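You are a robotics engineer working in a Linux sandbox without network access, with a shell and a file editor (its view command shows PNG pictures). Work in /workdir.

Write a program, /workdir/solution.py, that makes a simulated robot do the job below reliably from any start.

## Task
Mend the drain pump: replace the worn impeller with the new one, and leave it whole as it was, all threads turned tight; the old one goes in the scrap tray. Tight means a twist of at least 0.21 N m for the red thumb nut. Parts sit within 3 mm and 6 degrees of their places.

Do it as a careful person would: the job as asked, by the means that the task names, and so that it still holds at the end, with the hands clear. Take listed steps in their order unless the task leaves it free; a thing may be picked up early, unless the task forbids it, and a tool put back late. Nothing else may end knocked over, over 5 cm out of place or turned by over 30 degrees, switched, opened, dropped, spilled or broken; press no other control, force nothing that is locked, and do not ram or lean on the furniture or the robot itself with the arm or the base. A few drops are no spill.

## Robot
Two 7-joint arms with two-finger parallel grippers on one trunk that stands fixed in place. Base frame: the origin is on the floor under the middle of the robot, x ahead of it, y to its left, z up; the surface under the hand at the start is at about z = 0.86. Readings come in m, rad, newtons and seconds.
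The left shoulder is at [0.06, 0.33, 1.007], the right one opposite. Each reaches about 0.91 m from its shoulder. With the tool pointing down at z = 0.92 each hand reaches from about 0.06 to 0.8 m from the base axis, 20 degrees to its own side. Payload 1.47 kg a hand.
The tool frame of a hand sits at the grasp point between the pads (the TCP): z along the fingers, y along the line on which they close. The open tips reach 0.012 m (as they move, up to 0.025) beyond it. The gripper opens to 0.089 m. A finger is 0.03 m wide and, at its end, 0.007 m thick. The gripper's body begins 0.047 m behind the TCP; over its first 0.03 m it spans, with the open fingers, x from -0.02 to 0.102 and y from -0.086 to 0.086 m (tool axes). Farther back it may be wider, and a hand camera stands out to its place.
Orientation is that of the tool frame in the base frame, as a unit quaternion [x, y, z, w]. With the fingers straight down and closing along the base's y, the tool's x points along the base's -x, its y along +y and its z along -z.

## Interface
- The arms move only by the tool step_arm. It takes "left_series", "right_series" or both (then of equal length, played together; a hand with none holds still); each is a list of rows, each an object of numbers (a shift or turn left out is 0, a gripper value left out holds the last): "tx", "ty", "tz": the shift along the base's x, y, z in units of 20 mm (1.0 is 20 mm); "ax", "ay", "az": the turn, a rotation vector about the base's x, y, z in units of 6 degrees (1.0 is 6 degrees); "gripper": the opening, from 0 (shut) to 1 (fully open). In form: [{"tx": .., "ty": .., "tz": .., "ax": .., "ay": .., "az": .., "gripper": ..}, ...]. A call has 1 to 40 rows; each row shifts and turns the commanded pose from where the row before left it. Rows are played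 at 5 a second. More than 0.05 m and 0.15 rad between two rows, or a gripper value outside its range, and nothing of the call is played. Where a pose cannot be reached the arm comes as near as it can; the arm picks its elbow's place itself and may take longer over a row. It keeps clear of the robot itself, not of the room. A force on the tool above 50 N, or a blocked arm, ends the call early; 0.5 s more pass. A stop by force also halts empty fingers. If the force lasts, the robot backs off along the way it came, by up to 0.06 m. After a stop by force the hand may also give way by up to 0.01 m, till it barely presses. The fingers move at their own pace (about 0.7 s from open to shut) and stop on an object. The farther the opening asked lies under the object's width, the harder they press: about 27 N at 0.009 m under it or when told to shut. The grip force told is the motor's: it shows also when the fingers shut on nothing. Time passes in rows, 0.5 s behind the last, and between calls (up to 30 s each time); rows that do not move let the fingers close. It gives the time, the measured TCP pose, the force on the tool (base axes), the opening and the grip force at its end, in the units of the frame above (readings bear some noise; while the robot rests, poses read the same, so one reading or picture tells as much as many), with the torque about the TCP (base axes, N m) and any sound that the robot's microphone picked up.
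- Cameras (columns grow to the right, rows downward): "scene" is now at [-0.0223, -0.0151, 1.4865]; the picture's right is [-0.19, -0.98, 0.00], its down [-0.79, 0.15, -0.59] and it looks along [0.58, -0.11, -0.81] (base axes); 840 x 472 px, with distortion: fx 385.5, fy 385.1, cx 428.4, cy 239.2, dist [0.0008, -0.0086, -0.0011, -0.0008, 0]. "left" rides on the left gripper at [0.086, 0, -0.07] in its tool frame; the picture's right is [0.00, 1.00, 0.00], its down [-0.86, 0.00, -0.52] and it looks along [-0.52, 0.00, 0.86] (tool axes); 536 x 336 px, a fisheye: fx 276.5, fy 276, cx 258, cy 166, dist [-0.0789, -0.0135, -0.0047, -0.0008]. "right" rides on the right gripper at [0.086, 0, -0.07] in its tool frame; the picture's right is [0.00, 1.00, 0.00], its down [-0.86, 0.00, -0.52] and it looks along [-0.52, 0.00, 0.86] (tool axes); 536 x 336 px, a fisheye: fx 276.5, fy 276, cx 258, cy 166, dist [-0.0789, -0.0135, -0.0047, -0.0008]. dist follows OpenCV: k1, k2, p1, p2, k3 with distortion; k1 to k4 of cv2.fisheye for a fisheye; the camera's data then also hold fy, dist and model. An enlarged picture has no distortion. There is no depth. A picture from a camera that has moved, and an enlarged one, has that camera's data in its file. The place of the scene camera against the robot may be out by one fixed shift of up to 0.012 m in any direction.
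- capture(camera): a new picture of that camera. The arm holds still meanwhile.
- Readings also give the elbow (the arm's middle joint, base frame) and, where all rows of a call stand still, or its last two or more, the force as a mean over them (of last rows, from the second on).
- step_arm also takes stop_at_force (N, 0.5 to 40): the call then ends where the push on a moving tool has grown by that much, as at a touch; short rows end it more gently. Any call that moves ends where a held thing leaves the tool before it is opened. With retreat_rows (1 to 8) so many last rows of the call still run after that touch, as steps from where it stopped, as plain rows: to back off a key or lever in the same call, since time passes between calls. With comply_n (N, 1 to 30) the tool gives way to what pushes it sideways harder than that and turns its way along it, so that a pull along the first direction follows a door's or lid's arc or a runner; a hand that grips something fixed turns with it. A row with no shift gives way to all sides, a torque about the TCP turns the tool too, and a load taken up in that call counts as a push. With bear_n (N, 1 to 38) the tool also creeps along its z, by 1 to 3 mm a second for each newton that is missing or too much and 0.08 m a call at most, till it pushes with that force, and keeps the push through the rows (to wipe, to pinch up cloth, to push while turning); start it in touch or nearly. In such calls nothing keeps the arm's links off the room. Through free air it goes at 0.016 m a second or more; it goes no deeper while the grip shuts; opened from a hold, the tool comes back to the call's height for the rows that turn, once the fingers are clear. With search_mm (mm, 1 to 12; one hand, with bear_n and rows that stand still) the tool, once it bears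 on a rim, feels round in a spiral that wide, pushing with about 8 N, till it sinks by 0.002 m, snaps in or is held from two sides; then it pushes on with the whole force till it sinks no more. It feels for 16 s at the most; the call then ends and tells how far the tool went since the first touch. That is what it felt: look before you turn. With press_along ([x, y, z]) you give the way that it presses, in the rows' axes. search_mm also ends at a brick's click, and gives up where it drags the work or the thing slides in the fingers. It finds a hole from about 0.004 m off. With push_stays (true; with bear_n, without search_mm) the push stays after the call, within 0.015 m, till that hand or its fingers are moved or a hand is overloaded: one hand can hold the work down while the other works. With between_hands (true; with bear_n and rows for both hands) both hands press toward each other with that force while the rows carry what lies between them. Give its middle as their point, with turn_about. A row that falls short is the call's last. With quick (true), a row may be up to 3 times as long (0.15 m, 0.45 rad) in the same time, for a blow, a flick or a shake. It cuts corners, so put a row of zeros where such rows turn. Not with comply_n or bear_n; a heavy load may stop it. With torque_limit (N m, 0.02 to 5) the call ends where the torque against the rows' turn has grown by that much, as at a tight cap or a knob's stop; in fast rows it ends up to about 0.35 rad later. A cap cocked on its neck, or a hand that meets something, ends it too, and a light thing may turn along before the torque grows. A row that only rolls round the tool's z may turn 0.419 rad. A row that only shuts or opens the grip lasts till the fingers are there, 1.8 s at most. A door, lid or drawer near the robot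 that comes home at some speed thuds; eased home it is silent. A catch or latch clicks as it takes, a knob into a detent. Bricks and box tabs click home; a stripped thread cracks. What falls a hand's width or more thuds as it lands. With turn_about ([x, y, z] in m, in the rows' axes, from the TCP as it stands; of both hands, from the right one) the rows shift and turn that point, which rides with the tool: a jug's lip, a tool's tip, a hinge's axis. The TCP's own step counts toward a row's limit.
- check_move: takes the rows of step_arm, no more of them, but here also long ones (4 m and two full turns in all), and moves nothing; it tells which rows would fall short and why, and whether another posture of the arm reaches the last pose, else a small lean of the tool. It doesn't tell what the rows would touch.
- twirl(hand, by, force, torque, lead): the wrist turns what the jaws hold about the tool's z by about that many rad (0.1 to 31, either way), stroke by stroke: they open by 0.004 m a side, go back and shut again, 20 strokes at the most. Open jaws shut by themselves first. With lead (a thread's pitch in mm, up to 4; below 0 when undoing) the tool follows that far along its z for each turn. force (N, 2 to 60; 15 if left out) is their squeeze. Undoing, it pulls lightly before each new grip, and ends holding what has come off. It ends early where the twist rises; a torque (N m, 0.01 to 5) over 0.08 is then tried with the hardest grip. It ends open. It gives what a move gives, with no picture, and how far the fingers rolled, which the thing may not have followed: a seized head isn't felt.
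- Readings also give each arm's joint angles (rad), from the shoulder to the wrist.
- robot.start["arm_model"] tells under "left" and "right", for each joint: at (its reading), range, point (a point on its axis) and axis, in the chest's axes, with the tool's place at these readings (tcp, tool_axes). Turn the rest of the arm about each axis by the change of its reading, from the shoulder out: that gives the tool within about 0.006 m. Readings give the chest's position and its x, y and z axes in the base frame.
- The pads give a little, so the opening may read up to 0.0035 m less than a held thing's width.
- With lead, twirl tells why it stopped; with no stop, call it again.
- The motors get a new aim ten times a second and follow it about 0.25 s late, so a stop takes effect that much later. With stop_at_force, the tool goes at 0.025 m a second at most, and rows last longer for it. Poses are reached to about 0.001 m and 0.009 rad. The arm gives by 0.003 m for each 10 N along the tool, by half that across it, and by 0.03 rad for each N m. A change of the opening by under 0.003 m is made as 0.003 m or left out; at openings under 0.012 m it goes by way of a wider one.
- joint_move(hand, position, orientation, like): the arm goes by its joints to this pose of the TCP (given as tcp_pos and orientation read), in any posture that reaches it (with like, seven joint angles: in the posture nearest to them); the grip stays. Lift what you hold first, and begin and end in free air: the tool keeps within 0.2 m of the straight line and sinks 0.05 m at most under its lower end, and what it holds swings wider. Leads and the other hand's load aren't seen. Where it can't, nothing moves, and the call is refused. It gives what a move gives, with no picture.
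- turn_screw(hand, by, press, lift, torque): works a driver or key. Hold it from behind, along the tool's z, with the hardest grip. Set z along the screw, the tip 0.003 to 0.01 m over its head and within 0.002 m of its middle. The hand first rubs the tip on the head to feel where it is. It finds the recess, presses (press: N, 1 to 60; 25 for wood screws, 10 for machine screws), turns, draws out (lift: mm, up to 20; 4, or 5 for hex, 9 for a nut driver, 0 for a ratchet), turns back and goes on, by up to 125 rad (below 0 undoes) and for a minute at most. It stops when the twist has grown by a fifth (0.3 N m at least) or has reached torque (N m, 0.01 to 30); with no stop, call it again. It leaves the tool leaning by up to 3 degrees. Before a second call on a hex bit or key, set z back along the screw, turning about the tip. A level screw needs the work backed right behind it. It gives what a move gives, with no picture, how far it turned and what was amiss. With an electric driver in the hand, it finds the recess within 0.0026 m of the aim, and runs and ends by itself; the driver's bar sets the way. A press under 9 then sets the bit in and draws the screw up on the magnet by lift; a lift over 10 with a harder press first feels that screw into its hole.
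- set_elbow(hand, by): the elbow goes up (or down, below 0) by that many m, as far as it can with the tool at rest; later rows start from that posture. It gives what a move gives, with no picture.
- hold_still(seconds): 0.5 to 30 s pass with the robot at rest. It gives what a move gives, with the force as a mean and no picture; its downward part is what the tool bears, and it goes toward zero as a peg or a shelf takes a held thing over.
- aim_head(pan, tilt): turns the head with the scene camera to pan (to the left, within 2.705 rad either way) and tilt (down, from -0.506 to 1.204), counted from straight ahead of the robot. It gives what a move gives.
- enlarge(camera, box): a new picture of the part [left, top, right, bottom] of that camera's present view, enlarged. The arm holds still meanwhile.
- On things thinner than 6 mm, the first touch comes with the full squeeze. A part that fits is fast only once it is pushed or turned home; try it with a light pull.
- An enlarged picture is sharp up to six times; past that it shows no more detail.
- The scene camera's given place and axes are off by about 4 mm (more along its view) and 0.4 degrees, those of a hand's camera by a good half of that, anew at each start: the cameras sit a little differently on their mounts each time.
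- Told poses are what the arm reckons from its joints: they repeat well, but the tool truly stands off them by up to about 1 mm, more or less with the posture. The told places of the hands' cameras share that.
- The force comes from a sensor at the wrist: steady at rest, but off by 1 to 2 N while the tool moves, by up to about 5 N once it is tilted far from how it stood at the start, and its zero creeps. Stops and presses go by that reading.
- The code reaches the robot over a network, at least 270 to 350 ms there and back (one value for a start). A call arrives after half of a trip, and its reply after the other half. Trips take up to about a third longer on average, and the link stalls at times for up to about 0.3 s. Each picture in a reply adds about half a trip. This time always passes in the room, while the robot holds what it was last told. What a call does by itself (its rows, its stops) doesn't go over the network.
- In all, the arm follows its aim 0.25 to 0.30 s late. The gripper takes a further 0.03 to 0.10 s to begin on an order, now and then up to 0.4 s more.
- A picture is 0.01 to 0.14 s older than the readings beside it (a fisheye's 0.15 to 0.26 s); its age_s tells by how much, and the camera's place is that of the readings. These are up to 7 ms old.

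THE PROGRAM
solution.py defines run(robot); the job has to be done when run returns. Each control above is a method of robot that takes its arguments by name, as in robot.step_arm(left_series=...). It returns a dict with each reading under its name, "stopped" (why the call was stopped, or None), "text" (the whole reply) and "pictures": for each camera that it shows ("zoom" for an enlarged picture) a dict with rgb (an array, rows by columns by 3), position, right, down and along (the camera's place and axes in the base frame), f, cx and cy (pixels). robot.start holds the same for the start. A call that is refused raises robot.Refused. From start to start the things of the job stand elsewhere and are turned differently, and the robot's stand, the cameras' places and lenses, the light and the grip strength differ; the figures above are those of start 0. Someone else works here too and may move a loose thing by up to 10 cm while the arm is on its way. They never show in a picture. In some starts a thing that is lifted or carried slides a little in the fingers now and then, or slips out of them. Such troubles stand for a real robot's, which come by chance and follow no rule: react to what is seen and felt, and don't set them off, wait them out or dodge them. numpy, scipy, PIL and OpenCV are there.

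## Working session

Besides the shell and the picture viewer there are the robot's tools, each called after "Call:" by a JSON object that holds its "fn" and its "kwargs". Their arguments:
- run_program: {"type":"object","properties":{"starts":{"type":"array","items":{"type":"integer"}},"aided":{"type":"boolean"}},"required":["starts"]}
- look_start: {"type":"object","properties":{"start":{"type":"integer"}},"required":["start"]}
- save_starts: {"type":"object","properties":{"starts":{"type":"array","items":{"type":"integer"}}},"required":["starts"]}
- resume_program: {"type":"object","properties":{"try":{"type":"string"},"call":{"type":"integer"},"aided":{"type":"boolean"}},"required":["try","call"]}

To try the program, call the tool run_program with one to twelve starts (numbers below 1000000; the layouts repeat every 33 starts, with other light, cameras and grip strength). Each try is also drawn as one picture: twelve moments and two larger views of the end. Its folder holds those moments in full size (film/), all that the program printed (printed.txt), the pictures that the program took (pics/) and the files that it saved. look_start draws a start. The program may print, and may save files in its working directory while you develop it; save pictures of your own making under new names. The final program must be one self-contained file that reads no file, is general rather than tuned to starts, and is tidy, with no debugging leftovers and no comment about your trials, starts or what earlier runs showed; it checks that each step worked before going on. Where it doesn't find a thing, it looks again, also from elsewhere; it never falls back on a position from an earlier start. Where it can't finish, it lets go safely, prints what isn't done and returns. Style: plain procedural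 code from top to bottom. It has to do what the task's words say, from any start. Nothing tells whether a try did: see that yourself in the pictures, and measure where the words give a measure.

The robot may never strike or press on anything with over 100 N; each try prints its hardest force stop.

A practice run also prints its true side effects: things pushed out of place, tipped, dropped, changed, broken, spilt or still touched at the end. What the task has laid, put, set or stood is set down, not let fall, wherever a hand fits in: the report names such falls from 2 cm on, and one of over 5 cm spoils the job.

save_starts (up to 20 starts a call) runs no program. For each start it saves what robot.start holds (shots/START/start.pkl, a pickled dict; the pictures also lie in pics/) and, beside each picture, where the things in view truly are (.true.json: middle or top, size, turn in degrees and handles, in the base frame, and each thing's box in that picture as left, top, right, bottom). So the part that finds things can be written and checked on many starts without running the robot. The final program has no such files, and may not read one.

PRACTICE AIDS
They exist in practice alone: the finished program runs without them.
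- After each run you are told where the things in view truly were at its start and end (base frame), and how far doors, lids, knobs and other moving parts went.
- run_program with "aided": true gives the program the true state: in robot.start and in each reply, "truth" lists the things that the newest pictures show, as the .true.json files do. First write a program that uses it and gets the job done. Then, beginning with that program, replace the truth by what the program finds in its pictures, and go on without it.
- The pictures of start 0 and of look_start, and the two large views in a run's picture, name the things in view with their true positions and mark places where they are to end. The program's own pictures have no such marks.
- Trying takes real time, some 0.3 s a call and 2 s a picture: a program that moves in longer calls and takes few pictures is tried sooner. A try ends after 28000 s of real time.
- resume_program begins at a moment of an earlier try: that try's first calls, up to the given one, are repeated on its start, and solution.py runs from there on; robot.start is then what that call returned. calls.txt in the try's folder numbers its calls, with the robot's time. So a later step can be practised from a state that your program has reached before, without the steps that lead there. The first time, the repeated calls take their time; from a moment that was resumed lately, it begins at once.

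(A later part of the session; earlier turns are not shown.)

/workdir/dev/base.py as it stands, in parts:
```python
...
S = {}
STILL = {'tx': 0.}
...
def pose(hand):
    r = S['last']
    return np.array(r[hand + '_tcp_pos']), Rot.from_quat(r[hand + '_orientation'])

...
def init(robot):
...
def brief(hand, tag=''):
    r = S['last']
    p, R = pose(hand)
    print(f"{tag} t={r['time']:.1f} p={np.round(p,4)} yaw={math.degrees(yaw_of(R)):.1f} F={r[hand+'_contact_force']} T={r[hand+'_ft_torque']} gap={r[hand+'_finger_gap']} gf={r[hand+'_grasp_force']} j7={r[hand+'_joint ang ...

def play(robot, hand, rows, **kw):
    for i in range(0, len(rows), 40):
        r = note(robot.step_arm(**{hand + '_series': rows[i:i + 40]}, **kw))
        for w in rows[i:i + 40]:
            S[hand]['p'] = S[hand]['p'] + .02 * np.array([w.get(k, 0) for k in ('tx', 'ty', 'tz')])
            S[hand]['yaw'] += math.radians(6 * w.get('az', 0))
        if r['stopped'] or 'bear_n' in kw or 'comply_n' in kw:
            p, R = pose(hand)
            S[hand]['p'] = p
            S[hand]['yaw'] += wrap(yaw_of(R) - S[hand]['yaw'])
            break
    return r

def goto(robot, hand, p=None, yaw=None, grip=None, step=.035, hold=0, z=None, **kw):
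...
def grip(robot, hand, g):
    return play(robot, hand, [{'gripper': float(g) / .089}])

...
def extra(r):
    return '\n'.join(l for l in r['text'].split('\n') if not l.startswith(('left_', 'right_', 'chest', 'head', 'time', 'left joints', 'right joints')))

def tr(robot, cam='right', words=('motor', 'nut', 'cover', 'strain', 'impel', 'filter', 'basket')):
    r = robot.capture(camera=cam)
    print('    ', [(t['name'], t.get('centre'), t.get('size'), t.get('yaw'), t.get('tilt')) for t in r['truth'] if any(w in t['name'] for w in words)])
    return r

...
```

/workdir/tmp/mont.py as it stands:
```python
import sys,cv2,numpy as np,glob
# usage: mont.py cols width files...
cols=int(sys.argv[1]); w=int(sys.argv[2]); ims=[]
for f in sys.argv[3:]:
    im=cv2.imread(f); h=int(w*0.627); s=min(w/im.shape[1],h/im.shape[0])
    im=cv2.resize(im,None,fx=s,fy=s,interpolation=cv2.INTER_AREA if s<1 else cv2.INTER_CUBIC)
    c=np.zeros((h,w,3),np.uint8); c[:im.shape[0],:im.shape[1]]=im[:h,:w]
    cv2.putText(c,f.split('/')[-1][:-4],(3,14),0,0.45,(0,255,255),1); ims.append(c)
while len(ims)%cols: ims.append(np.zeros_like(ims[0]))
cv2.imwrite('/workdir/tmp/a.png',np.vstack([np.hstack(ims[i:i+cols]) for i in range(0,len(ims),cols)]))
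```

Call:
{"fn": "resume_program", "kwargs": {"try": "runs/006_start4", "call": 61, "aided": true}}

```text
start 4: the program ran to its end; ended at 278 s after 52 calls; force stops 0; side effects: drain cover is still touched; picture: runs/007_start4/film.png
truly, at the start (base frame, m): drain pump motor middle [0.386, -0.179, 0.934], turned -77.0 degrees; new impeller middle [0.308, 0.022, 0.877], turned 84.0 degrees; pump cover middle [0.375, -0.181, 0.976], turned -77.0 degrees; red thumb nut middle [0.374, -0.127, 0.995], turned -77.0 degrees; red thumb nut middle [0.397, -0.231, 0.995], turned -77.0 degrees; drain scrap top [0.435, 0.06, 0.864], turned 90.0 degrees; scrap tray middle [0.435, 0.06, 0.866], turned 90.0 degrees; spares dish middle [0.308, 0.022, 0.866], turned 84.0 degrees; silver bangle middle [0.55, 0.09, 0.864], turned 90.0 degrees; button back middle [0.529, -0.021, 0.862], turned 90.0 degrees; button back middle [0.518, -0.066, 0.862], turned 90.0 degrees; folded glasses middle [0.55, 0.23, 0.881], turned -100.0 degrees; cloth button shell middle [0.588, -0.002, 0.862], turned 90.0 degrees; cloth button shell middle [0.572, -0.048, 0.862], turned 90.0 degrees; button press ram middle [0.73, -0.12, 1.123], slid to -0.0 (shut 0.0, open 0.092); button back middle [0.547, -0.099, 0.862], turned 90.0 degrees
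truly, at the end (base frame, m): drain pump motor middle [0.386, -0.179, 0.934], turned -78.0 degrees; new impeller middle [0.308, 0.022, 0.877], turned 84.0 degrees; pump cover middle [0.375, -0.182, 0.984], turned -78.0 degrees; red thumb nut middle [0.25, -0.118, 0.868], turned 28.0 degrees; red thumb nut middle [0.25, -0.199, 0.868], turned 60.0 degrees; drain scrap top [0.435, 0.06, 0.864], turned 90.0 degrees; button back middle [0.526, -0.156, 0.862], turned 90.0 degrees; button back middle [0.518, -0.066, 0.862], turned 90.0 degrees; button back middle [0.547, -0.099, 0.862], turned 90.0 degrees; cloth button shell middle [0.581, -0.133, 0.862], turned 90.0 degrees; empty bobbin middle [0.59, -0.25, 0.866], turned 90.0 degrees; button back middle [0.529, -0.021, 0.862], turned 90.0 degrees; spares dish middle [0.308, 0.022, 0.866], turned 84.0 degrees; empty bobbin middle [0.59, -0.285, 0.866], turned 90.0 degrees; cloth button shell middle [0.572, -0.048, 0.862], turned 90.0 degrees; cloth button shell middle [0.606, -0.081, 0.862], turned 90.0 degrees
truly, parts that move: button press ram slides from 0 (shut) to 92 (open) mm: -0 at the start, -0 to -0 on the way, -0 at the end
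yaw=-17.2 F=[0.2, 0.2, 0.3] T=[-0.06, 0.03, 0.0] gap=0.0271 gf=22.2 j7=-1.974 stop=stopped in row 13 (right hand): the force on the tool changed by as mu
     [('drain pump motor', [0.386, -0.179, 0.934], [0.16, 0.11, 0.148], -78.0, 0), ('new impeller', [0.308, 0.022, 0.877], [0.054, 0.054, 0.026], 84.0, 0), ('pump cover', [0.375, -0.181, 0.976], [0.128, 0.102, 0.076], -78.0, 0), ('red thumb nut', [0.374, -0.127, 0.995], [0.028, 0.028, 0.016], -78.0, 0), ('red thumb nut', [0.25, -0.199, 0.868], [0.028, 0.028, 0.016], 60.0, 0)]
7 pull t=239.8 p=[ 0.3751 -0.1274  1.0248] yaw=-17.4 F=[-0.5, -2.2, -1.7] T=[0.01, -0.06, -0.01] gap=0.0281 gf=27.3 j7=-2.246 stop=
8 pull t=249.8 p=[ 0.3753 -0.1271  1.027 ] yaw=-17.1 F=[1.7, -2.1, -0.4] T=[-0.09, -0.03, 0.0] gap=0.0267 gf=21.8 j7=-2.246 stop=
lift t=252.3 p=[ 0.3753 -0.1256  1.0639] yaw=-17.1 F=[-0.3, 0.2, -0.6] T=[-0.03, -0.04, 0.0] gap=0.0267 gf=22.3 j7=-2.246 stop=
down t=259.6 p=[ 0.2511 -0.1187  0.8925] yaw=-17.2 F=[0.1, 0.5, 0.3] T=[-0.09, 0.04, 0.0] gap=0.0267 gf=21.7 j7=-2.056 stop=stopped in row 13 (right hand): the force on the tool changed by as mu
     [('drain pump motor', [0.386, -0.179, 0.934], [0.16, 0.11, 0.148], -78.0, 0), ('new impeller', [0.308, 0.022, 0.877], [0.054, 0.054, 0.026], 84.0, 0), ('pump cover', [0.376, -0.181, 0.976], [0.128, 0.102, 0.076], -78.0, 0), ('red thumb nut', [0.25, -0.118, 0.868], [0.028, 0.028, 0.016], 28.0, 0), ('red thumb nut', [0.25, -0.199, 0.868], [0.028, 0.028, 0.016], 60.0, 0)]
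inlet t=269.9 p=[ 0.3858 -0.1791  1.018 ] yaw=-17.2 F=[-0.3, 0.1, 0.1] T=[-0.03, -0.01, 0.0] gap=0.0248 gf=27.9 j7=-2.334 stop=
up t=271.6 p=[ 0.3855 -0.179   1.0198] yaw=-17.2 F=[0.0, 0.7, -1.1] T=[-0.1, 0.01, 0.0] gap=0.0248 gf=28.2 j7=-2.334 stop=
up t=273.4 p=[ 0.3853 -0.1792  1.0214] yaw=-17.2 F=[-0.1, 0.4, -1.4] T=[-0.06, -0.01, 0.0] gap=0.0248 gf=28.0 j7=-2.334 stop=
up t=275.2 p=[ 0.3855 -0.179   1.0234] yaw=-17.2 F=[-0.1, 1.0, -0.9] T=[-0.15, -0.01, 0.0] gap=0.0248 gf=27.7 j7=-2.334 stop=
up t=276.9 p=[ 0.3858 -0.1792  1.0258] yaw=-17.2 F=[-0.2, 0.7, -0.9] T=[-0.1, -0.02, 0.0] gap=0.0248 gf=28.5 j7=-2.334 stop=
     [('drain pump motor', [0.386, -0.179, 0.934], [0.16, 0.11, 0.148], -78.0, 0), ('new impeller', [0.308, 0.022, 0.877], [0.054, 0.054, 0.026], 84.0, 0), ('pump cover', [0.375, -0.182, 0.984], [0.128, 0.102, 0.076], -78.0, 0), ('red thumb nut', [0.25, -0.118, 0.868], [0.028, 0.028, 0.016], 28.0, 0), ('red thumb nut', [0.25, -0.199, 0.868], [0.028, 0.028, 0.016], 60.0, 0)]
```

```bash
cd /workdir; R=$(ls -d runs/* | tail -1); cut -c1-420 $R/printed.txt; tail -1 $R/calls.txt; ls $R/pics/*.png
```

```text
grip t=153.1 p=[ 0.3973 -0.231   1.0231] yaw=-85.9 F=[0.0, 0.5, -0.1] T=[-0.08, -0.01, 0.0] gap=0.0271 gf=21.4 j7=-1.18 stop=
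lift t=155.6 p=[ 0.3968 -0.2301  1.0612] yaw=-85.9 F=[-0.3, 0.4, -0.7] T=[-0.07, -0.04, 0.0] gap=0.0271 gf=21.8 j7=-1.182 stop=
     [('drain pump motor', [0.386, -0.179, 0.934], [0.16, 0.11, 0.148], -78.0, 0), ('new impeller', [0.308, 0.022, 0.877], [0.054, 0.054, 0.026], 84.0, 0), ('pump cover', [0.375, -0.181, 0.976], [0.128, 0.102, 0.076], -78.0, 0), ('red thumb nut', [0.374, -0.127, 0.995], [0.028, 0.028, 0.016], -78.0, 0), ('red thumb nut', [0.396, -0.231, 1.039], [0.028, 0.028, 0.016], 60.0, 0)]
down t=165.8 p=[ 0.2501 -0.1991  0.8902] yaw=-17.2 F=[0.2, 0.2, 0.3] T=[-0.06, 0.03, 0.0] gap=0.0271 gf=22.2 j7=-1.974 stop=stopped in row 13 (right hand): the force on the tool changed by as mu
     [('drain pump motor', [0.386, -0.179, 0.934], [0.16, 0.11, 0.148], -78.0, 0), ('new impeller', [0.308, 0.022, 0.877], [0.054, 0.054, 0.026], 84.0, 0), ('pump cover', [0.375, -0.181, 0.976], [0.128, 0.102, 0.076], -78.0, 0), ('red thumb nut', [0.374, -0.127, 0.995], [0.028, 0.028, 0.016], -78.0, 0), ('red thumb nut', [0.25, -0.199, 0.868], [0.028, 0.028, 0.016], 60.0, 0)]
7 pull t=239.8 p=[ 0.3751 -0.1274  1.0248] yaw=-17.4 F=[-0.5, -2.2, -1.7] T=[0.01, -0.06, -0.01] gap=0.0281 gf=27.3 j7=-2.246 stop=
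8 pull t=249.8 p=[ 0.3753 -0.1271  1.027 ] yaw=-17.1 F=[1.7, -2.1, -0.4] T=[-0.09, -0.03, 0.0] gap=0.0267 gf=21.8 j7=-2.246 stop=
lift t=252.3 p=[ 0.3753 -0.1256  1.0639] yaw=-17.1 F=[-0.3, 0.2, -0.6] T=[-0.03, -0.04, 0.0] gap=0.0267 gf=22.3 j7=-2.246 stop=
down t=259.6 p=[ 0.2511 -0.1187  0.8925] yaw=-17.2 F=[0.1, 0.5, 0.3] T=[-0.09, 0.04, 0.0] gap=0.0267 gf=21.7 j7=-2.056 stop=stopped in row 13 (right hand): the force on the tool changed by as mu
     [('drain pump motor', [0.386, -0.179, 0.934], [0.16, 0.11, 0.148], -78.0, 0), ('new impeller', [0.308, 0.022, 0.877], [0.054, 0.054, 0.026], 84.0, 0), ('pump cover', [0.376, -0.181, 0.976], [0.128, 0.102, 0.076], -78.0, 0), ('red thumb nut', [0.25, -0.118, 0.868], [0.028, 0.028, 0.016], 28.0, 0), ('red thumb nut', [0.25, -0.199, 0.868], [0.028, 0.028, 0.016], 60.0, 0)]
inlet t=269.9 p=[ 0.3858 -0.1791  1.018 ] yaw=-17.2 F=[-0.3, 0.1, 0.1] T=[-0.03, -0.01, 0.0] gap=0.0248 gf=27.9 j7=-2.334 stop=
up t=271.6 p=[ 0.3855 -0.179   1.0198] yaw=-17.2 F=[0.0, 0.7, -1.1] T=[-0.1, 0.01, 0.0] gap=0.0248 gf=28.2 j7=-2.334 stop=
up t=273.4 p=[ 0.3853 -0.1792  1.0214] yaw=-17.2 F=[-0.1, 0.4, -1.4] T=[-0.06, -0.01, 0.0] gap=0.0248 gf=28.0 j7=-2.334 stop=
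up t=275.2 p=[ 0.3855 -0.179   1.0234] yaw=-17.2 F=[-0.1, 1.0, -0.9] T=[-0.15, -0.01, 0.0] gap=0.0248 gf=27.7 j7=-2.334 stop=
up t=276.9 p=[ 0.3858 -0.1792  1.0258] yaw=-17.2 F=[-0.2, 0.7, -0.9] T=[-0.1, -0.02, 0.0] gap=0.0248 gf=28.5 j7=-2.334 stop=
     [('drain pump motor', [0.386, -0.179, 0.934], [0.16, 0.11, 0.148], -78.0, 0), ('new impeller', [0.308, 0.022, 0.877], [0.054, 0.054, 0.026], 84.0, 0), ('pump cover', [0.375, -0.182, 0.984], [0.128, 0.102, 0.076], -78.0, 0), ('red thumb nut', [0.25, -0.118, 0.868], [0.028, 0.028, 0.016], 28.0, 0), ('red thumb nut', [0.25, -0.199, 0.868], [0.028, 0.028, 0.016], 60.0, 0)]
113 277.3 s capture
runs/007_start4/pics/082_right.png
runs/007_start4/pics/088_right.png
runs/007_start4/pics/089_zoom.png
runs/007_start4/pics/096_right.png
runs/007_start4/pics/098_zoom.png
runs/007_start4/pics/136_right.png
runs/007_start4/pics/137_zoom.png
runs/007_start4/pics/145_right.png
```

```bash
cd /workdir && cat >> dev/base.py <<'E'

import builtins
def print(*a):
    with open('log.txt', 'a') as f:
        builtins.print(*a, file=f)
E
cat > dev/e1.py <<'E'
def run(robot):
    init(robot)
    H = 'right'
    W = ('strain', 'impel', 'filter', 'basket', 'cover', 'motor', 'sieve')
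    goto(robot, H, z=1.07, step=.005); brief(H, 'lift')
    robot.capture(camera=H)
    robot.enlarge(camera='scene', box=[420, 130, 540, 280])
    goto(robot, H, z=1.10, step=.01); brief(H, 'lift')
    goto(robot, H, [.29, -.08, 1.10]); goto(robot, H, [.30, .17, 1.10])
    goto(robot, H, z=.955)
    goto(robot, H, z=.92, step=.002, stop_at_force=2); brief(H, 'down')
    grip(robot, H, .05); goto(robot, H, z=1.08)
    tr(robot, H, W)
    goto(robot, H, [.386, -.179, 1.06], -.3, grip=.05)
    r = tr(robot, H, W); robot.enlarge(camera=H, box=[140, 80, 380, 240])
    print([t['name'] for t in r['truth']])
    robot.enlarge(camera='scene', box=[440, 190, 520, 270])
    goto(robot, 'left', [.386, .02, 1.08], math.pi / 2)
    goto(robot, H, [.3, -.25, 1.2])
    tr(robot, 'scene', W)
    robot.enlarge(camera='scene', box=[440, 190, 520, 270])
E
cat dev/base.py dev/e1.py > solution.py
```

```text
(no output)
```

Call:
{"fn": "resume_program", "kwargs": {"try": "runs/007_start4", "call": 113, "aided": true}}

```text
start 4: the program ran to its end; ended at 304 s after 19 calls; force stops 0; side effects: none; picture: runs/008_start4/film.png
truly, at the start (base frame, m): drain pump motor middle [0.386, -0.179, 0.934], turned -77.0 degrees; new impeller middle [0.308, 0.022, 0.877], turned 84.0 degrees; pump cover middle [0.375, -0.181, 0.976], turned -77.0 degrees; red thumb nut middle [0.374, -0.127, 0.995], turned -77.0 degrees; red thumb nut middle [0.397, -0.231, 0.995], turned -77.0 degrees; drain scrap top [0.435, 0.06, 0.864], turned 90.0 degrees; scrap tray middle [0.435, 0.06, 0.866], turned 90.0 degrees; spares dish middle [0.308, 0.022, 0.866], turned 84.0 degrees; silver bangle middle [0.55, 0.09, 0.864], turned 90.0 degrees; button back middle [0.529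, -0.021, 0.862], turned 90.0 degrees; button back middle [0.518, -0.066, 0.862], turned 90.0 degrees; folded glasses middle [0.55, 0.23, 0.881], turned -100.0 degrees; cloth button shell middle [0.588, -0.002, 0.862], turned 90.0 degrees; cloth button shell middle [0.572, -0.048, 0.862], turned 90.0 degrees; button press ram middle [0.73, -0.12, 1.123], slid to -0.0 (shut 0.0, open 0.092); button back middle [0.547, -0.099, 0.862], turned 90.0 degrees
truly, at the end (base frame, m): drain pump motor middle [0.386, -0.179, 0.934], turned -78.0 degrees; new impeller middle [0.308, 0.023, 0.877], turned 84.0 degrees; lint strainer middle [0.386, -0.179, 0.953], turned -78.0 degrees; pump cover middle [0.278, 0.01, 0.906], turned -72.0 degrees; red thumb nut middle [0.25, -0.118, 0.868], turned 28.0 degrees; red thumb nut middle [0.25, -0.199, 0.868], turned 60.0 degrees; worn impeller middle [0.386, -0.179, 0.943], turned -78.0 degrees; drain scrap top [0.435, 0.06, 0.864], turned 90.0 degrees; scrap tray middle [0.435, 0.06, 0.866], turned 90.0 degrees; spares dish middle [0.307, 0.023, 0.866], turned 84.0 degrees; button back middle [0.529, -0.021, 0.862], turned 90.0 degrees; button back middle [0.518, -0.066, 0.862], turned 90.0 degrees; silver bangle middle [0.55, 0.09, 0.864], turned 90.0 degrees; cloth button shell middle [0.572, -0.048, 0.862], turned 90.0 degrees; button back middle [0.547, -0.099, 0.862], turned 90.0 degrees; cloth button shell middle [0.588, -0.002, 0.862], turned 90.0 degrees
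truly, parts that move: button press ram slides from 0 (shut) to 92 (open) mm: -0 at the start, -0 to -0 on the way, -0 at the end
```

```bash
cd /workdir; R=$(ls -d runs/* | tail -1); ls $R; cut -c1-620 $R/log.txt; tail -1 $R/calls.txt; python3 tmp/mont.py 3 600 runs/007_start4/pics/{089,098,137}_zoom.png $(ls $R/pics/*.png | tail -n +2)
```

```text
calls.txt
film
film.png
log.txt
pics
printed.txt
solution.py
lift t=280.2 p=[ 0.3861 -0.1794  1.0698] yaw=-17.2 F=[-0.2, 0.3, -1.4] T=[-0.04, -0.03, 0.01] gap=0.0248 gf=28.0 j7=-2.335 stop=
lift t=282.9 p=[ 0.3857 -0.1792  1.1001] yaw=-17.1 F=[0.0, 0.4, -1.2] T=[-0.07, -0.01, 0.01] gap=0.0248 gf=28.2 j7=-2.337 stop=
down t=290.1 p=[0.2939 0.0077 0.9536] yaw=-17.2 F=[0.2, 0.4, 0.1] T=[0.0, -0.02, 0.01] gap=0.0248 gf=27.5 j7=-1.894 stop=stopped in row 3 (right hand): the force on the tool changed by as muc
     [('drain pump motor', [0.386, -0.179, 0.934], [0.16, 0.11, 0.148], -78.0, 0), ('new impeller', [0.308, 0.023, 0.877], [0.054, 0.054, 0.026], 84.0, 0), ('lint strainer', [0.386, -0.179, 0.953], [0.067, 0.067, 0.046], -78.0, 0), ('pump cover', [0.278, 0.01, 0.906], [0.128, 0.102, 0.076], -72.0, 9), ('worn impeller', [0.386, -0.179, 0.943], [0.054, 0.054, 0.026], -78.0, 0)]
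     [('drain pump motor', [0.386, -0.179, 0.934], [0.16, 0.11, 0.148], -78.0, 0), ('new impeller', [0.308, 0.023, 0.877], [0.054, 0.054, 0.026], 84.0, 0), ('lint strainer', [0.386, -0.179, 0.953], [0.067, 0.067, 0.046], -78.0, 0), ('pump cover', [0.278, 0.01, 0.906], [0.128, 0.102, 0.076], -72.0, 9), ('worn impeller', [0.386, -0.179, 0.943], [0.054, 0.054, 0.026], -78.0, 0)]
['drain pump motor', 'new impeller', 'lint strainer', 'pump cover', 'red thumb nut', 'red thumb nut', 'worn impeller', 'drain scrap', 'button back', 'button back', 'button back', 'cloth button shell', 'empty bobbin', 'button back', 'spares dish', 'empty bobbin']
     [('drain pump motor', [0.386, -0.179, 0.934], [0.16, 0.11, 0.148], -78.0, 0), ('new impeller', [0.308, 0.023, 0.877], [0.054, 0.054, 0.026], 84.0, 0), ('lint strainer', [0.386, -0.179, 0.953], [0.067, 0.067, 0.046], -78.0, 0), ('pump cover', [0.278, 0.01, 0.906], [0.128, 0.102, 0.076], -72.0, 9), ('worn impeller', [0.386, -0.179, 0.943], [0.054, 0.054, 0.026], -78.0, 0)]
132 304.1 s enlarge
```

View /workdir/tmp/a.png

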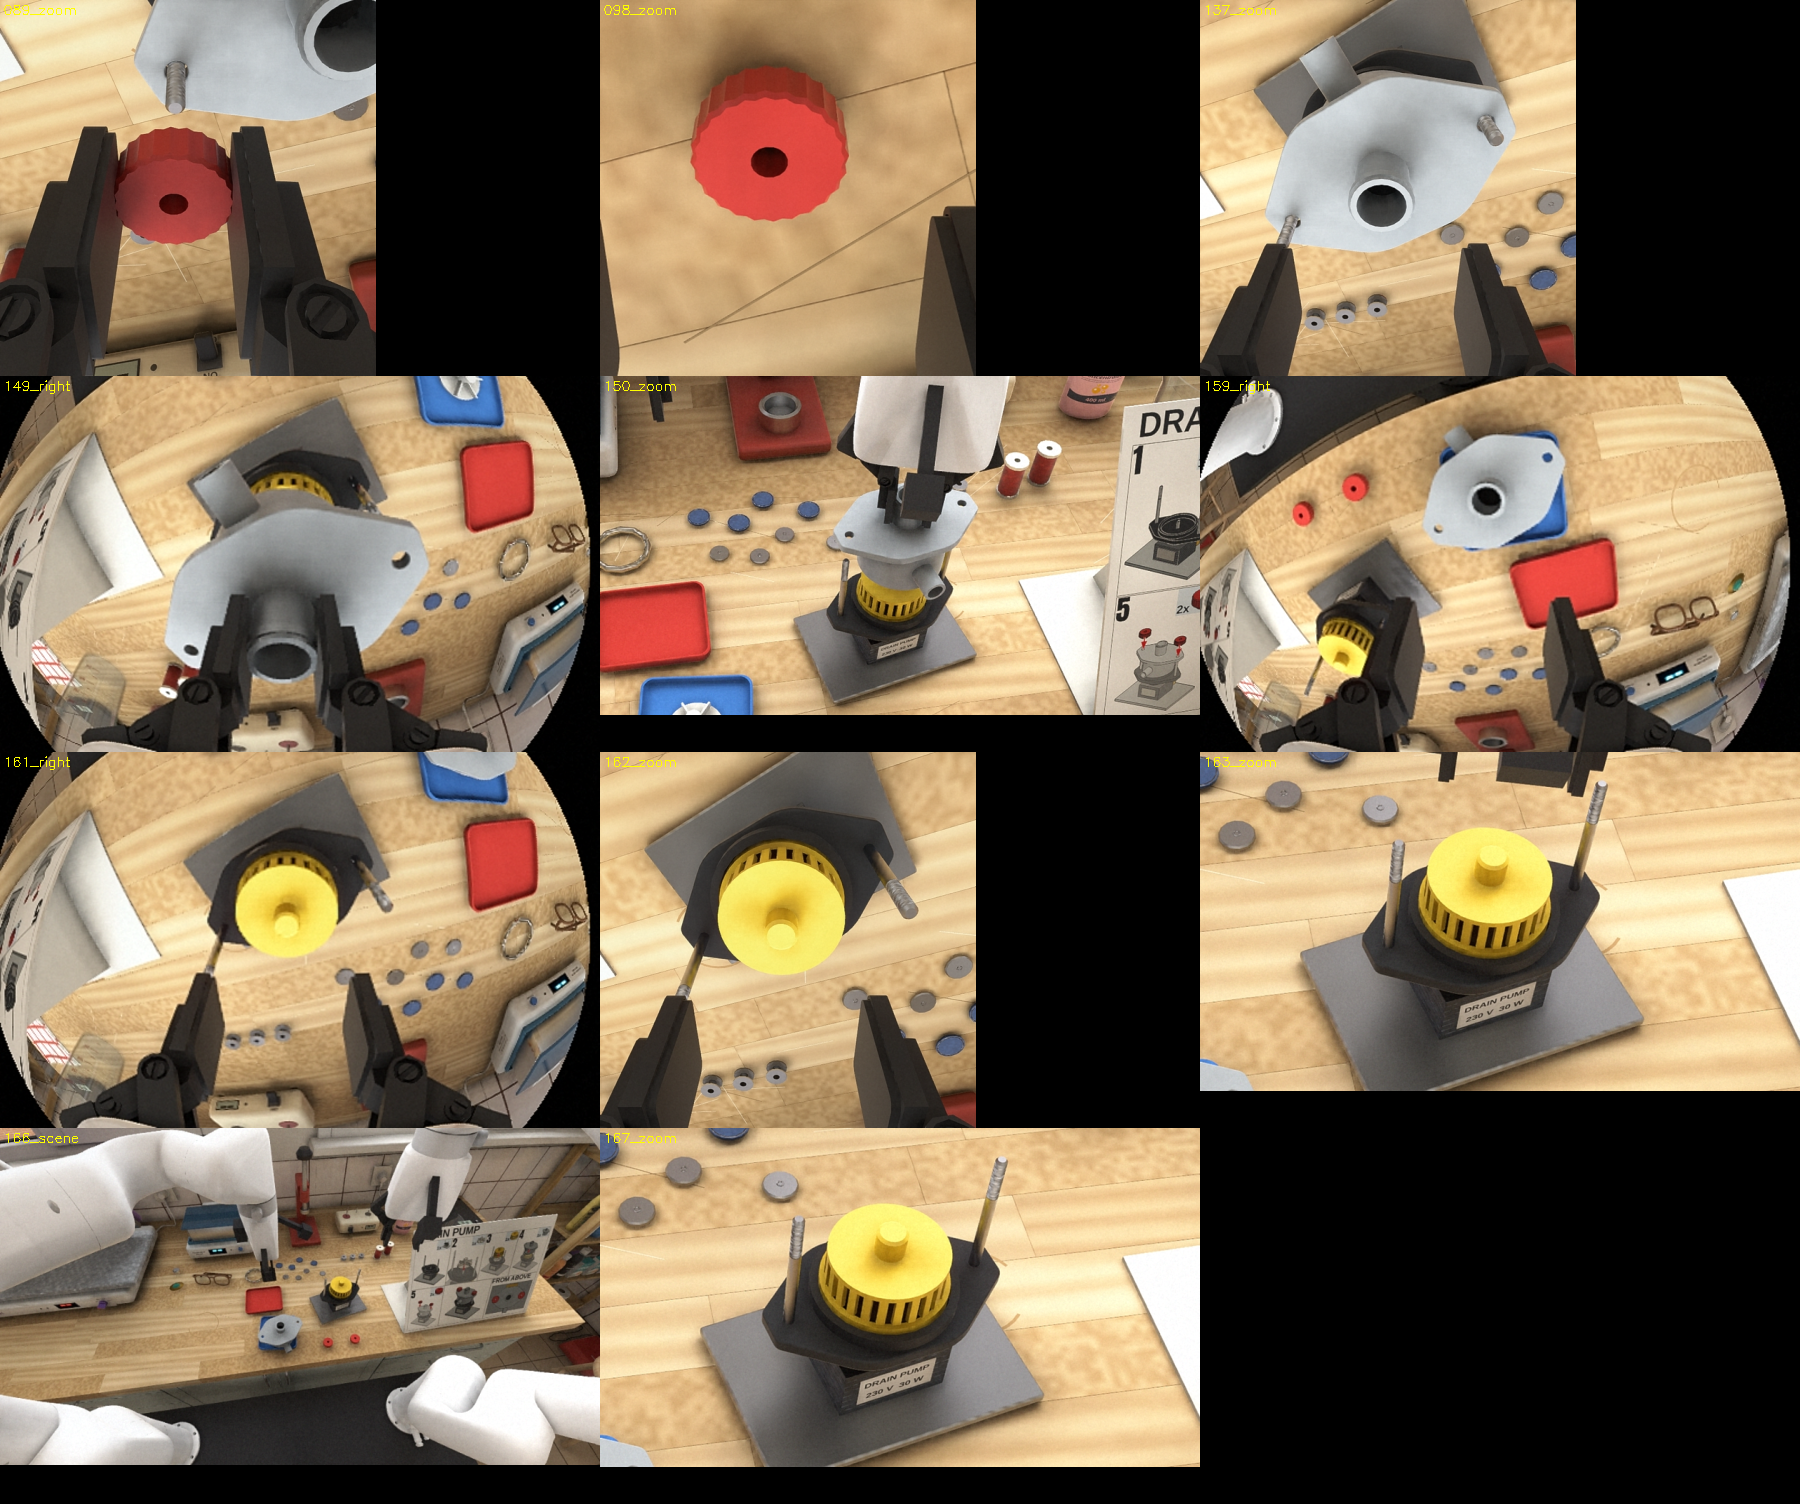

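```bash
cd /workdir && python3 - <<'E'
s=open('dev/base.py').read()
s=s.replace("""        if r['stopped'] or 'bear_n'""","""        if r['stopped'] and not kw: print('!!!', r['stopped'])
        if r['stopped'] or 'bear_n'""")
open('dev/base.py','w').write(s)
E
cat > dev/e1.py <<'E'
def run(robot):
    init(robot)
    H = 'right'
    W = ('strain', 'impel', 'cover', 'motor')
    goto(robot, 'left', [.3, .45, 1.15])
    goto(robot, H, z=1.10, step=.01)
    goto(robot, H, [.29, -.08, 1.10]); goto(robot, H, [.30, .17, 1.10]); brief(H)
    goto(robot, H, z=.955)
    goto(robot, H, z=.92, step=.002, stop_at_force=2); brief(H, 'down')
    grip(robot, H, .05); goto(robot, H, z=1.0)
    tr(robot, H, W); robot.enlarge(camera=H, box=[140, 80, 380, 240])
    goto(robot, H, z=1.08)
    goto(robot, H, [.386, -.179, 1.08], -1.36, grip=.035)
    goto(robot, H, z=.988, step=.01); brief(H)
    grip(robot, H, .005); brief(H, 'knob')
    robot.capture(camera=H)
    for i in range(3):
        play(robot, H, [{'tz': .05}] * 2 + [STILL] * 2); brief(H, 'up')
    goto(robot, H, z=1.08, step=.01); brief(H)
    tr(robot, H, W)
    goto(robot, H, [.27, -.27, 1.08], -.5); goto(robot, H, z=.93)
    goto(robot, H, z=.90, step=.002, stop_at_force=2); brief(H, 'down')
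    grip(robot, H, .035); goto(robot, H, z=.97)
    tr(robot, H, W); robot.enlarge(camera=H, box=[170, 100, 350, 240])
    goto(robot, H, z=1.06)
    goto(robot, H, [.386, -.179, 1.06], -1.36)
    tr(robot, H, W); robot.enlarge(camera=H, box=[170, 100, 350, 240])
    robot.enlarge(camera='scene', box=[440, 190, 520, 270])
    goto(robot, H, z=.971, step=.01); brief(H)
    grip(robot, H, .003); brief(H, 'hub')
    robot.enlarge(camera=H, box=[170, 130, 350, 270])
    for i in range(4):
        play(robot, H, [{'tz': .05}] + [STILL] * 2); brief(H, 'up')
    tr(robot, H, W)
E
cat dev/base.py dev/e1.py > solution.py
```

```text
(no output)
```

Call:
{"fn": "resume_program", "kwargs": {"try": "runs/007_start4", "call": 113, "aided": true}}

```text
start 4: the program ran to its end; ended at 344 s after 40 calls; force stops 0; side effects: drain worn is still touched; picture: runs/009_start4/film.png
truly, at the start (base frame, m): drain pump motor middle [0.386, -0.179, 0.934], turned -77.0 degrees; new impeller middle [0.308, 0.022, 0.877], turned 84.0 degrees; pump cover middle [0.375, -0.181, 0.976], turned -77.0 degrees; red thumb nut middle [0.374, -0.127, 0.995], turned -77.0 degrees; red thumb nut middle [0.397, -0.231, 0.995], turned -77.0 degrees; drain scrap top [0.435, 0.06, 0.864], turned 90.0 degrees; scrap tray middle [0.435, 0.06, 0.866], turned 90.0 degrees; spares dish middle [0.308, 0.022, 0.866], turned 84.0 degrees; silver bangle middle [0.55, 0.09, 0.864], turned 90.0 degrees; button back middle [0.529, -0.021, 0.862], turned 90.0 degrees; button back middle [0.518, -0.066, 0.862], turned 90.0 degrees; folded glasses middle [0.55, 0.23, 0.881], turned -100.0 degrees; cloth button shell middle [0.588, -0.002, 0.862], turned 90.0 degrees; cloth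 button shell middle [0.572, -0.048, 0.862], turned 90.0 degrees; button press ram middle [0.73, -0.12, 1.123], slid to -0.0 (shut 0.0, open 0.092); button back middle [0.547, -0.099, 0.862], turned 90.0 degrees
truly, at the end (base frame, m): drain pump motor middle [0.386, -0.179, 0.934], turned -78.0 degrees; new impeller middle [0.308, 0.022, 0.877], turned 84.0 degrees; lint strainer middle [0.269, -0.27, 0.883], turned -28.0 degrees; pump cover middle [0.291, 0.167, 0.898], turned -78.0 degrees; red thumb nut middle [0.25, -0.118, 0.868], turned 28.0 degrees; red thumb nut middle [0.25, -0.199, 0.868], turned 60.0 degrees; worn impeller middle [0.385, -0.179, 0.947], turned -78.0 degrees; drain scrap top [0.435, 0.06, 0.864], turned 90.0 degrees; button back middle [0.526, -0.156, 0.862], turned 90.0 degrees; button back middle [0.518, -0.066, 0.862], turned 90.0 degrees; button back middle [0.547, -0.099, 0.862], turned 90.0 degrees; cloth button shell middle [0.581, -0.133, 0.862], turned 90.0 degrees; empty bobbin middle [0.59, -0.25, 0.866], turned 90.0 degrees; button back middle [0.529, -0.021, 0.862], turned 90.0 degrees; spares dish middle [0.308, 0.022, 0.866], turned 84.0 degrees; empty bobbin middle [0.59, -0.285, 0.866], turned 90.0 degrees
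truly, parts that move: button press ram slides from 0 (shut) to 92 (open) mm: -0 at the start, -0 to -0 on the way, -0 at the end; ironing press dial turns from 0 (shut) to 150 (open) degrees: 0 at the start, 0 to 0 on the way, 0 at the end; ultrasonic cleaner start button slides from 0 (shut) to 3 (open) mm: -0 at the start, -0 to -0 on the way, -0 at the end
```

```bash
cd /workdir; R=$(ls -d runs/* | tail -1); cut -c1-520 $R/log.txt; tail -1 $R/calls.txt; python3 tmp/mont.py 3 600 $(ls $R/pics/*.png | tail -n +2)
```

```text
 t=287.6 p=[0.3005 0.1702 1.0999] yaw=-17.1 F=[-0.1, 0.1, -1.3] T=[-0.02, -0.02, 0.0] gap=0.0248 gf=27.6 j7=-1.669 stop=
down t=292.6 p=[0.3009 0.1697 0.9399] yaw=-17.2 F=[-0.5, 0.2, -0.1] T=[-0.01, -0.08, 0.01] gap=0.0248 gf=28.5 j7=-1.653 stop=stopped in row 11 (right hand): the force on the tool changed by as mu
     [('drain pump motor', [0.386, -0.179, 0.934], [0.16, 0.11, 0.148], -78.0, 0), ('new impeller', [0.308, 0.022, 0.877], [0.054, 0.054, 0.026], 84.0, 0), ('lint strainer', [0.386, -0.179, 0.953], [0.067, 0.067, 0.046], -78.0, 0), ('pump cover', [0.291, 0.167, 0.898], [0.128, 0.102, 0.076], -78.0, 0), ('worn impeller', [0.386, -0.179, 0.943], [0.054, 0.054, 0.026], -78.0, 0)]
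 t=304.0 p=[ 0.385  -0.1788  0.9879] yaw=-77.9 F=[0.1, 0.3, 0.1] T=[-0.04, 0.01, 0.01] gap=0.0353 gf=0.0 j7=-1.323 stop=
knob t=305.5 p=[ 0.3852 -0.1788  0.9882] yaw=-77.9 F=[0.0, 0.4, 0.2] T=[-0.07, 0.03, 0.01] gap=0.0158 gf=27.6 j7=-1.325 stop=
up t=307.9 p=[ 0.3851 -0.1789  0.9902] yaw=-77.9 F=[-0.5, 0.3, -0.7] T=[-0.04, -0.07, 0.0] gap=0.0158 gf=27.8 j7=-1.325 stop=
up t=309.7 p=[ 0.3852 -0.1789  0.992 ] yaw=-77.9 F=[-0.4, 0.6, -0.5] T=[-0.08, -0.06, 0.0] gap=0.0158 gf=28.0 j7=-1.325 stop=
up t=311.4 p=[ 0.3851 -0.179   0.9937] yaw=-77.9 F=[-0.1, 0.5, -0.7] T=[-0.08, -0.03, 0.0] gap=0.0158 gf=27.8 j7=-1.325 stop=
 t=314.1 p=[ 0.3852 -0.1791  1.0807] yaw=-77.9 F=[0.2, -0.1, -0.6] T=[0.01, 0.02, 0.01] gap=0.0158 gf=27.3 j7=-1.326 stop=
     [('drain pump motor', [0.386, -0.179, 0.934], [0.16, 0.11, 0.148], -78.0, 0), ('new impeller', [0.308, 0.022, 0.877], [0.054, 0.054, 0.026], 84.0, 0), ('lint strainer', [0.385, -0.179, 1.045], [0.067, 0.067, 0.046], -78.0, 0), ('pump cover', [0.291, 0.167, 0.898], [0.128, 0.102, 0.076], -78.0, 0), ('worn impeller', [0.386, -0.179, 0.943], [0.054, 0.054, 0.026], -78.0, 0)]
down t=321.6 p=[ 0.2697 -0.2695  0.9186] yaw=-28.5 F=[-0.2, 0.6, 0.4] T=[-0.1, -0.05, 0.0] gap=0.0158 gf=27.7 j7=-2.114 stop=stopped in row 9 (right hand): the force on the tool changed by as muc
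     [('drain pump motor', [0.386, -0.179, 0.934], [0.16, 0.11, 0.148], -78.0, 0), ('new impeller', [0.308, 0.022, 0.877], [0.054, 0.054, 0.026], 84.0, 0), ('lint strainer', [0.269, -0.27, 0.883], [0.067, 0.067, 0.046], -28.0, 0), ('pump cover', [0.291, 0.167, 0.898], [0.128, 0.102, 0.076], -78.0, 0), ('worn impeller', [0.386, -0.179, 0.943], [0.054, 0.054, 0.026], -78.0, 0)]
     [('drain pump motor', [0.386, -0.179, 0.934], [0.16, 0.11, 0.148], -78.0, 0), ('new impeller', [0.308, 0.022, 0.877], [0.054, 0.054, 0.026], 84.0, 0), ('lint strainer', [0.269, -0.27, 0.883], [0.067, 0.067, 0.046], -28.0, 0), ('pump cover', [0.291, 0.167, 0.898], [0.128, 0.102, 0.076], -78.0, 0), ('worn impeller', [0.386, -0.179, 0.943], [0.054, 0.054, 0.026], -78.0, 0)]
 t=333.9 p=[ 0.3854 -0.1799  0.9702] yaw=-78.0 F=[-0.3, 0.1, -0.1] T=[-0.02, -0.04, 0.01] gap=0.0347 gf=0.1 j7=-1.321 stop=
hub t=335.4 p=[ 0.3854 -0.1798  0.9705] yaw=-78.0 F=[0.1, 0.1, 0.1] T=[0.0, -0.03, 0.01] gap=0.0139 gf=26.4 j7=-1.321 stop=
up t=338.2 p=[ 0.3854 -0.1798  0.9709] yaw=-78.0 F=[0.6, 0.4, -1.8] T=[0.02, -0.02, 0.01] gap=0.0139 gf=26.9 j7=-1.321 stop=
up t=339.8 p=[ 0.3852 -0.1797  0.972 ] yaw=-78.0 F=[-0.4, 0.2, -1.3] T=[-0.02, -0.05, 0.01] gap=0.0139 gf=26.5 j7=-1.321 stop=
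up t=341.2 p=[ 0.3855 -0.1799  0.9731] yaw=-78.0 F=[-0.2, 0.3, -4.2] T=[-0.05, -0.01, 0.01] gap=0.0139 gf=26.9 j7=-1.321 stop=
up t=342.9 p=[ 0.3854 -0.1797  0.9737] yaw=-78.0 F=[-0.4, 0.2, -4.1] T=[-0.02, -0.05, 0.01] gap=0.0139 gf=27.0 j7=-1.321 stop=
     [('drain pump motor', [0.386, -0.179, 0.934], [0.16, 0.11, 0.148], -78.0, 0), ('new impeller', [0.308, 0.022, 0.877], [0.054, 0.054, 0.026], 84.0, 0), ('lint strainer', [0.269, -0.27, 0.883], [0.067, 0.067, 0.046], -28.0, 0), ('pump cover', [0.291, 0.167, 0.898], [0.128, 0.102, 0.076], -78.0, 0), ('worn impeller', [0.385, -0.179, 0.947], [0.054, 0.054, 0.026], -78.0, 0)]
153 343.3 s capture
```

View /workdir/tmp/a.png

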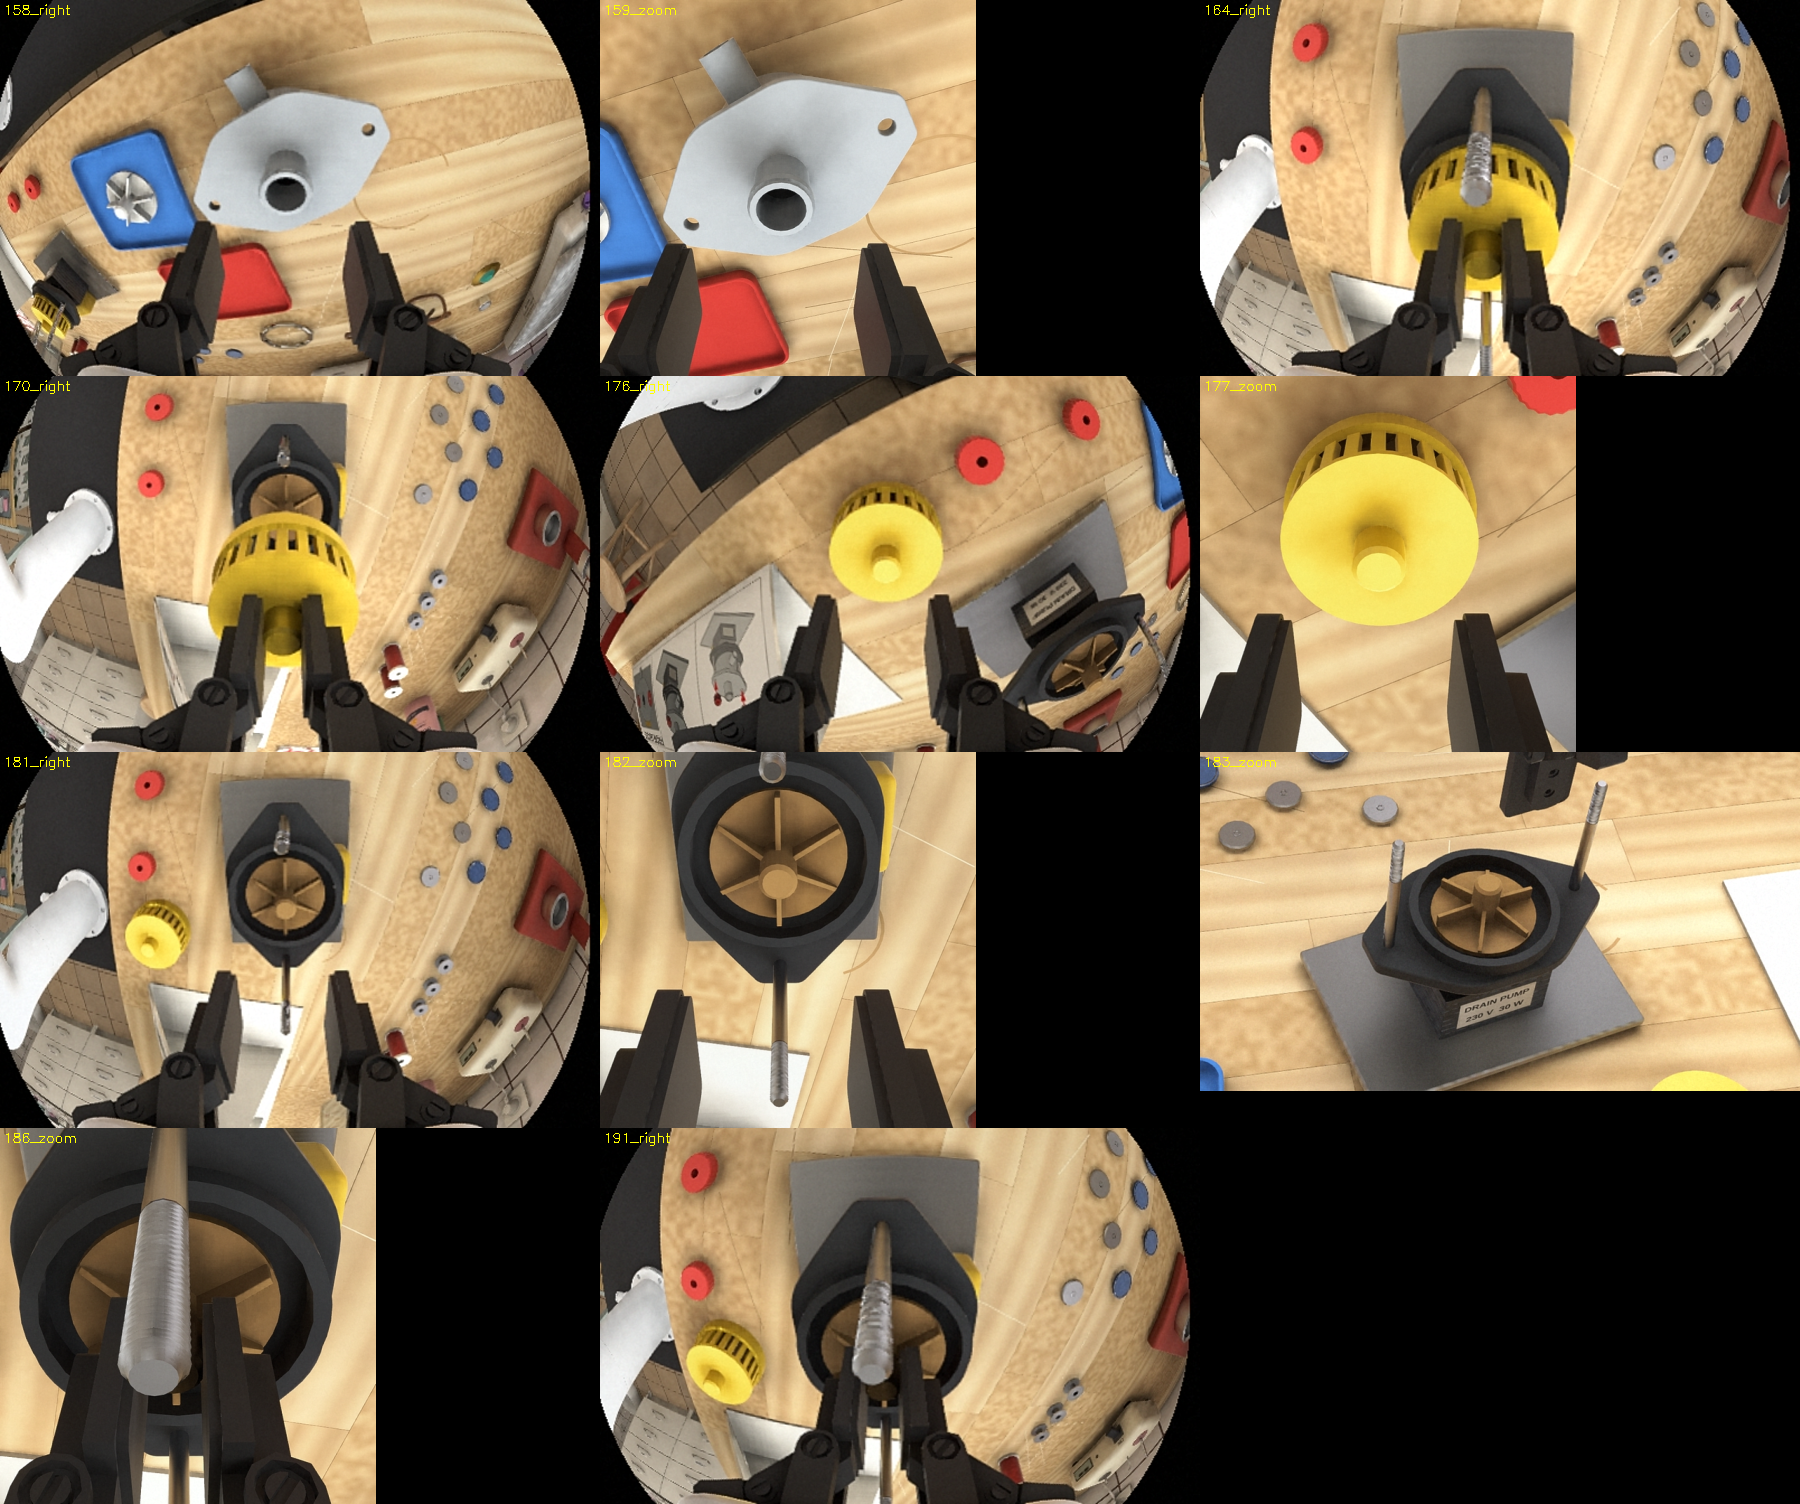

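```bash
cd /workdir && cat > dev/e1.py <<'E'
def fz(H, tag=''):
    r = S['last']; print(tag, np.round(pose(H)[0], 4), r[H + '_contact_force'], r[H + '_finger_gap'], extra(r)[:150])

def run(robot):
    init(robot)
    H = 'right'
    W = ('impel', 'motor')
    for i in range(8):
        play(robot, H, [{'tz': .075}] + [STILL] * 2); fz(H, 'up')
    tr(robot, H, W)
    goto(robot, H, z=1.07, step=.01); brief(H)
    robot.enlarge(camera=H, box=[170, 130, 350, 270])
    robot.enlarge(camera='scene', box=[440, 190, 520, 270])
    goto(robot, H, [.435, .06, 1.07], -.6); goto(robot, H, z=.92)
    goto(robot, H, z=.89, step=.002, stop_at_force=2); brief(H, 'down')
    grip(robot, H, .035); goto(robot, H, z=.97)
    robot.enlarge(camera=H, box=[170, 100, 350, 240])
    goto(robot, H, [.308, .022, .97])
    tr(robot, H, W); robot.enlarge(camera=H, box=[170, 100, 350, 240])
    goto(robot, H, z=.904, step=.01); grip(robot, H, .003); brief(H, 'new')
    goto(robot, H, z=1.07)
    robot.enlarge(camera=H, box=[170, 150, 350, 290])
    goto(robot, H, [.386 + .03, -.179, 1.07], -.6)
    robot.enlarge(camera=H, box=[200, 60, 320, 180])
    robot.capture(camera=H)
    goto(robot, H, [.386, -.179, 1.07], -.6)
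    goto(robot, H, z=.995, step=.01)
    tr(robot, H, W)
    for i in range(16):
        play(robot, H, [{'tz': -.1}] + [STILL] * 2); fz(H, 'dn')
        if S['last'][H + '_contact_force'][2] > 12: break
    tr(robot, H, W)
E
cat dev/base.py dev/e1.py > solution.py
```

```text
(no output)
```

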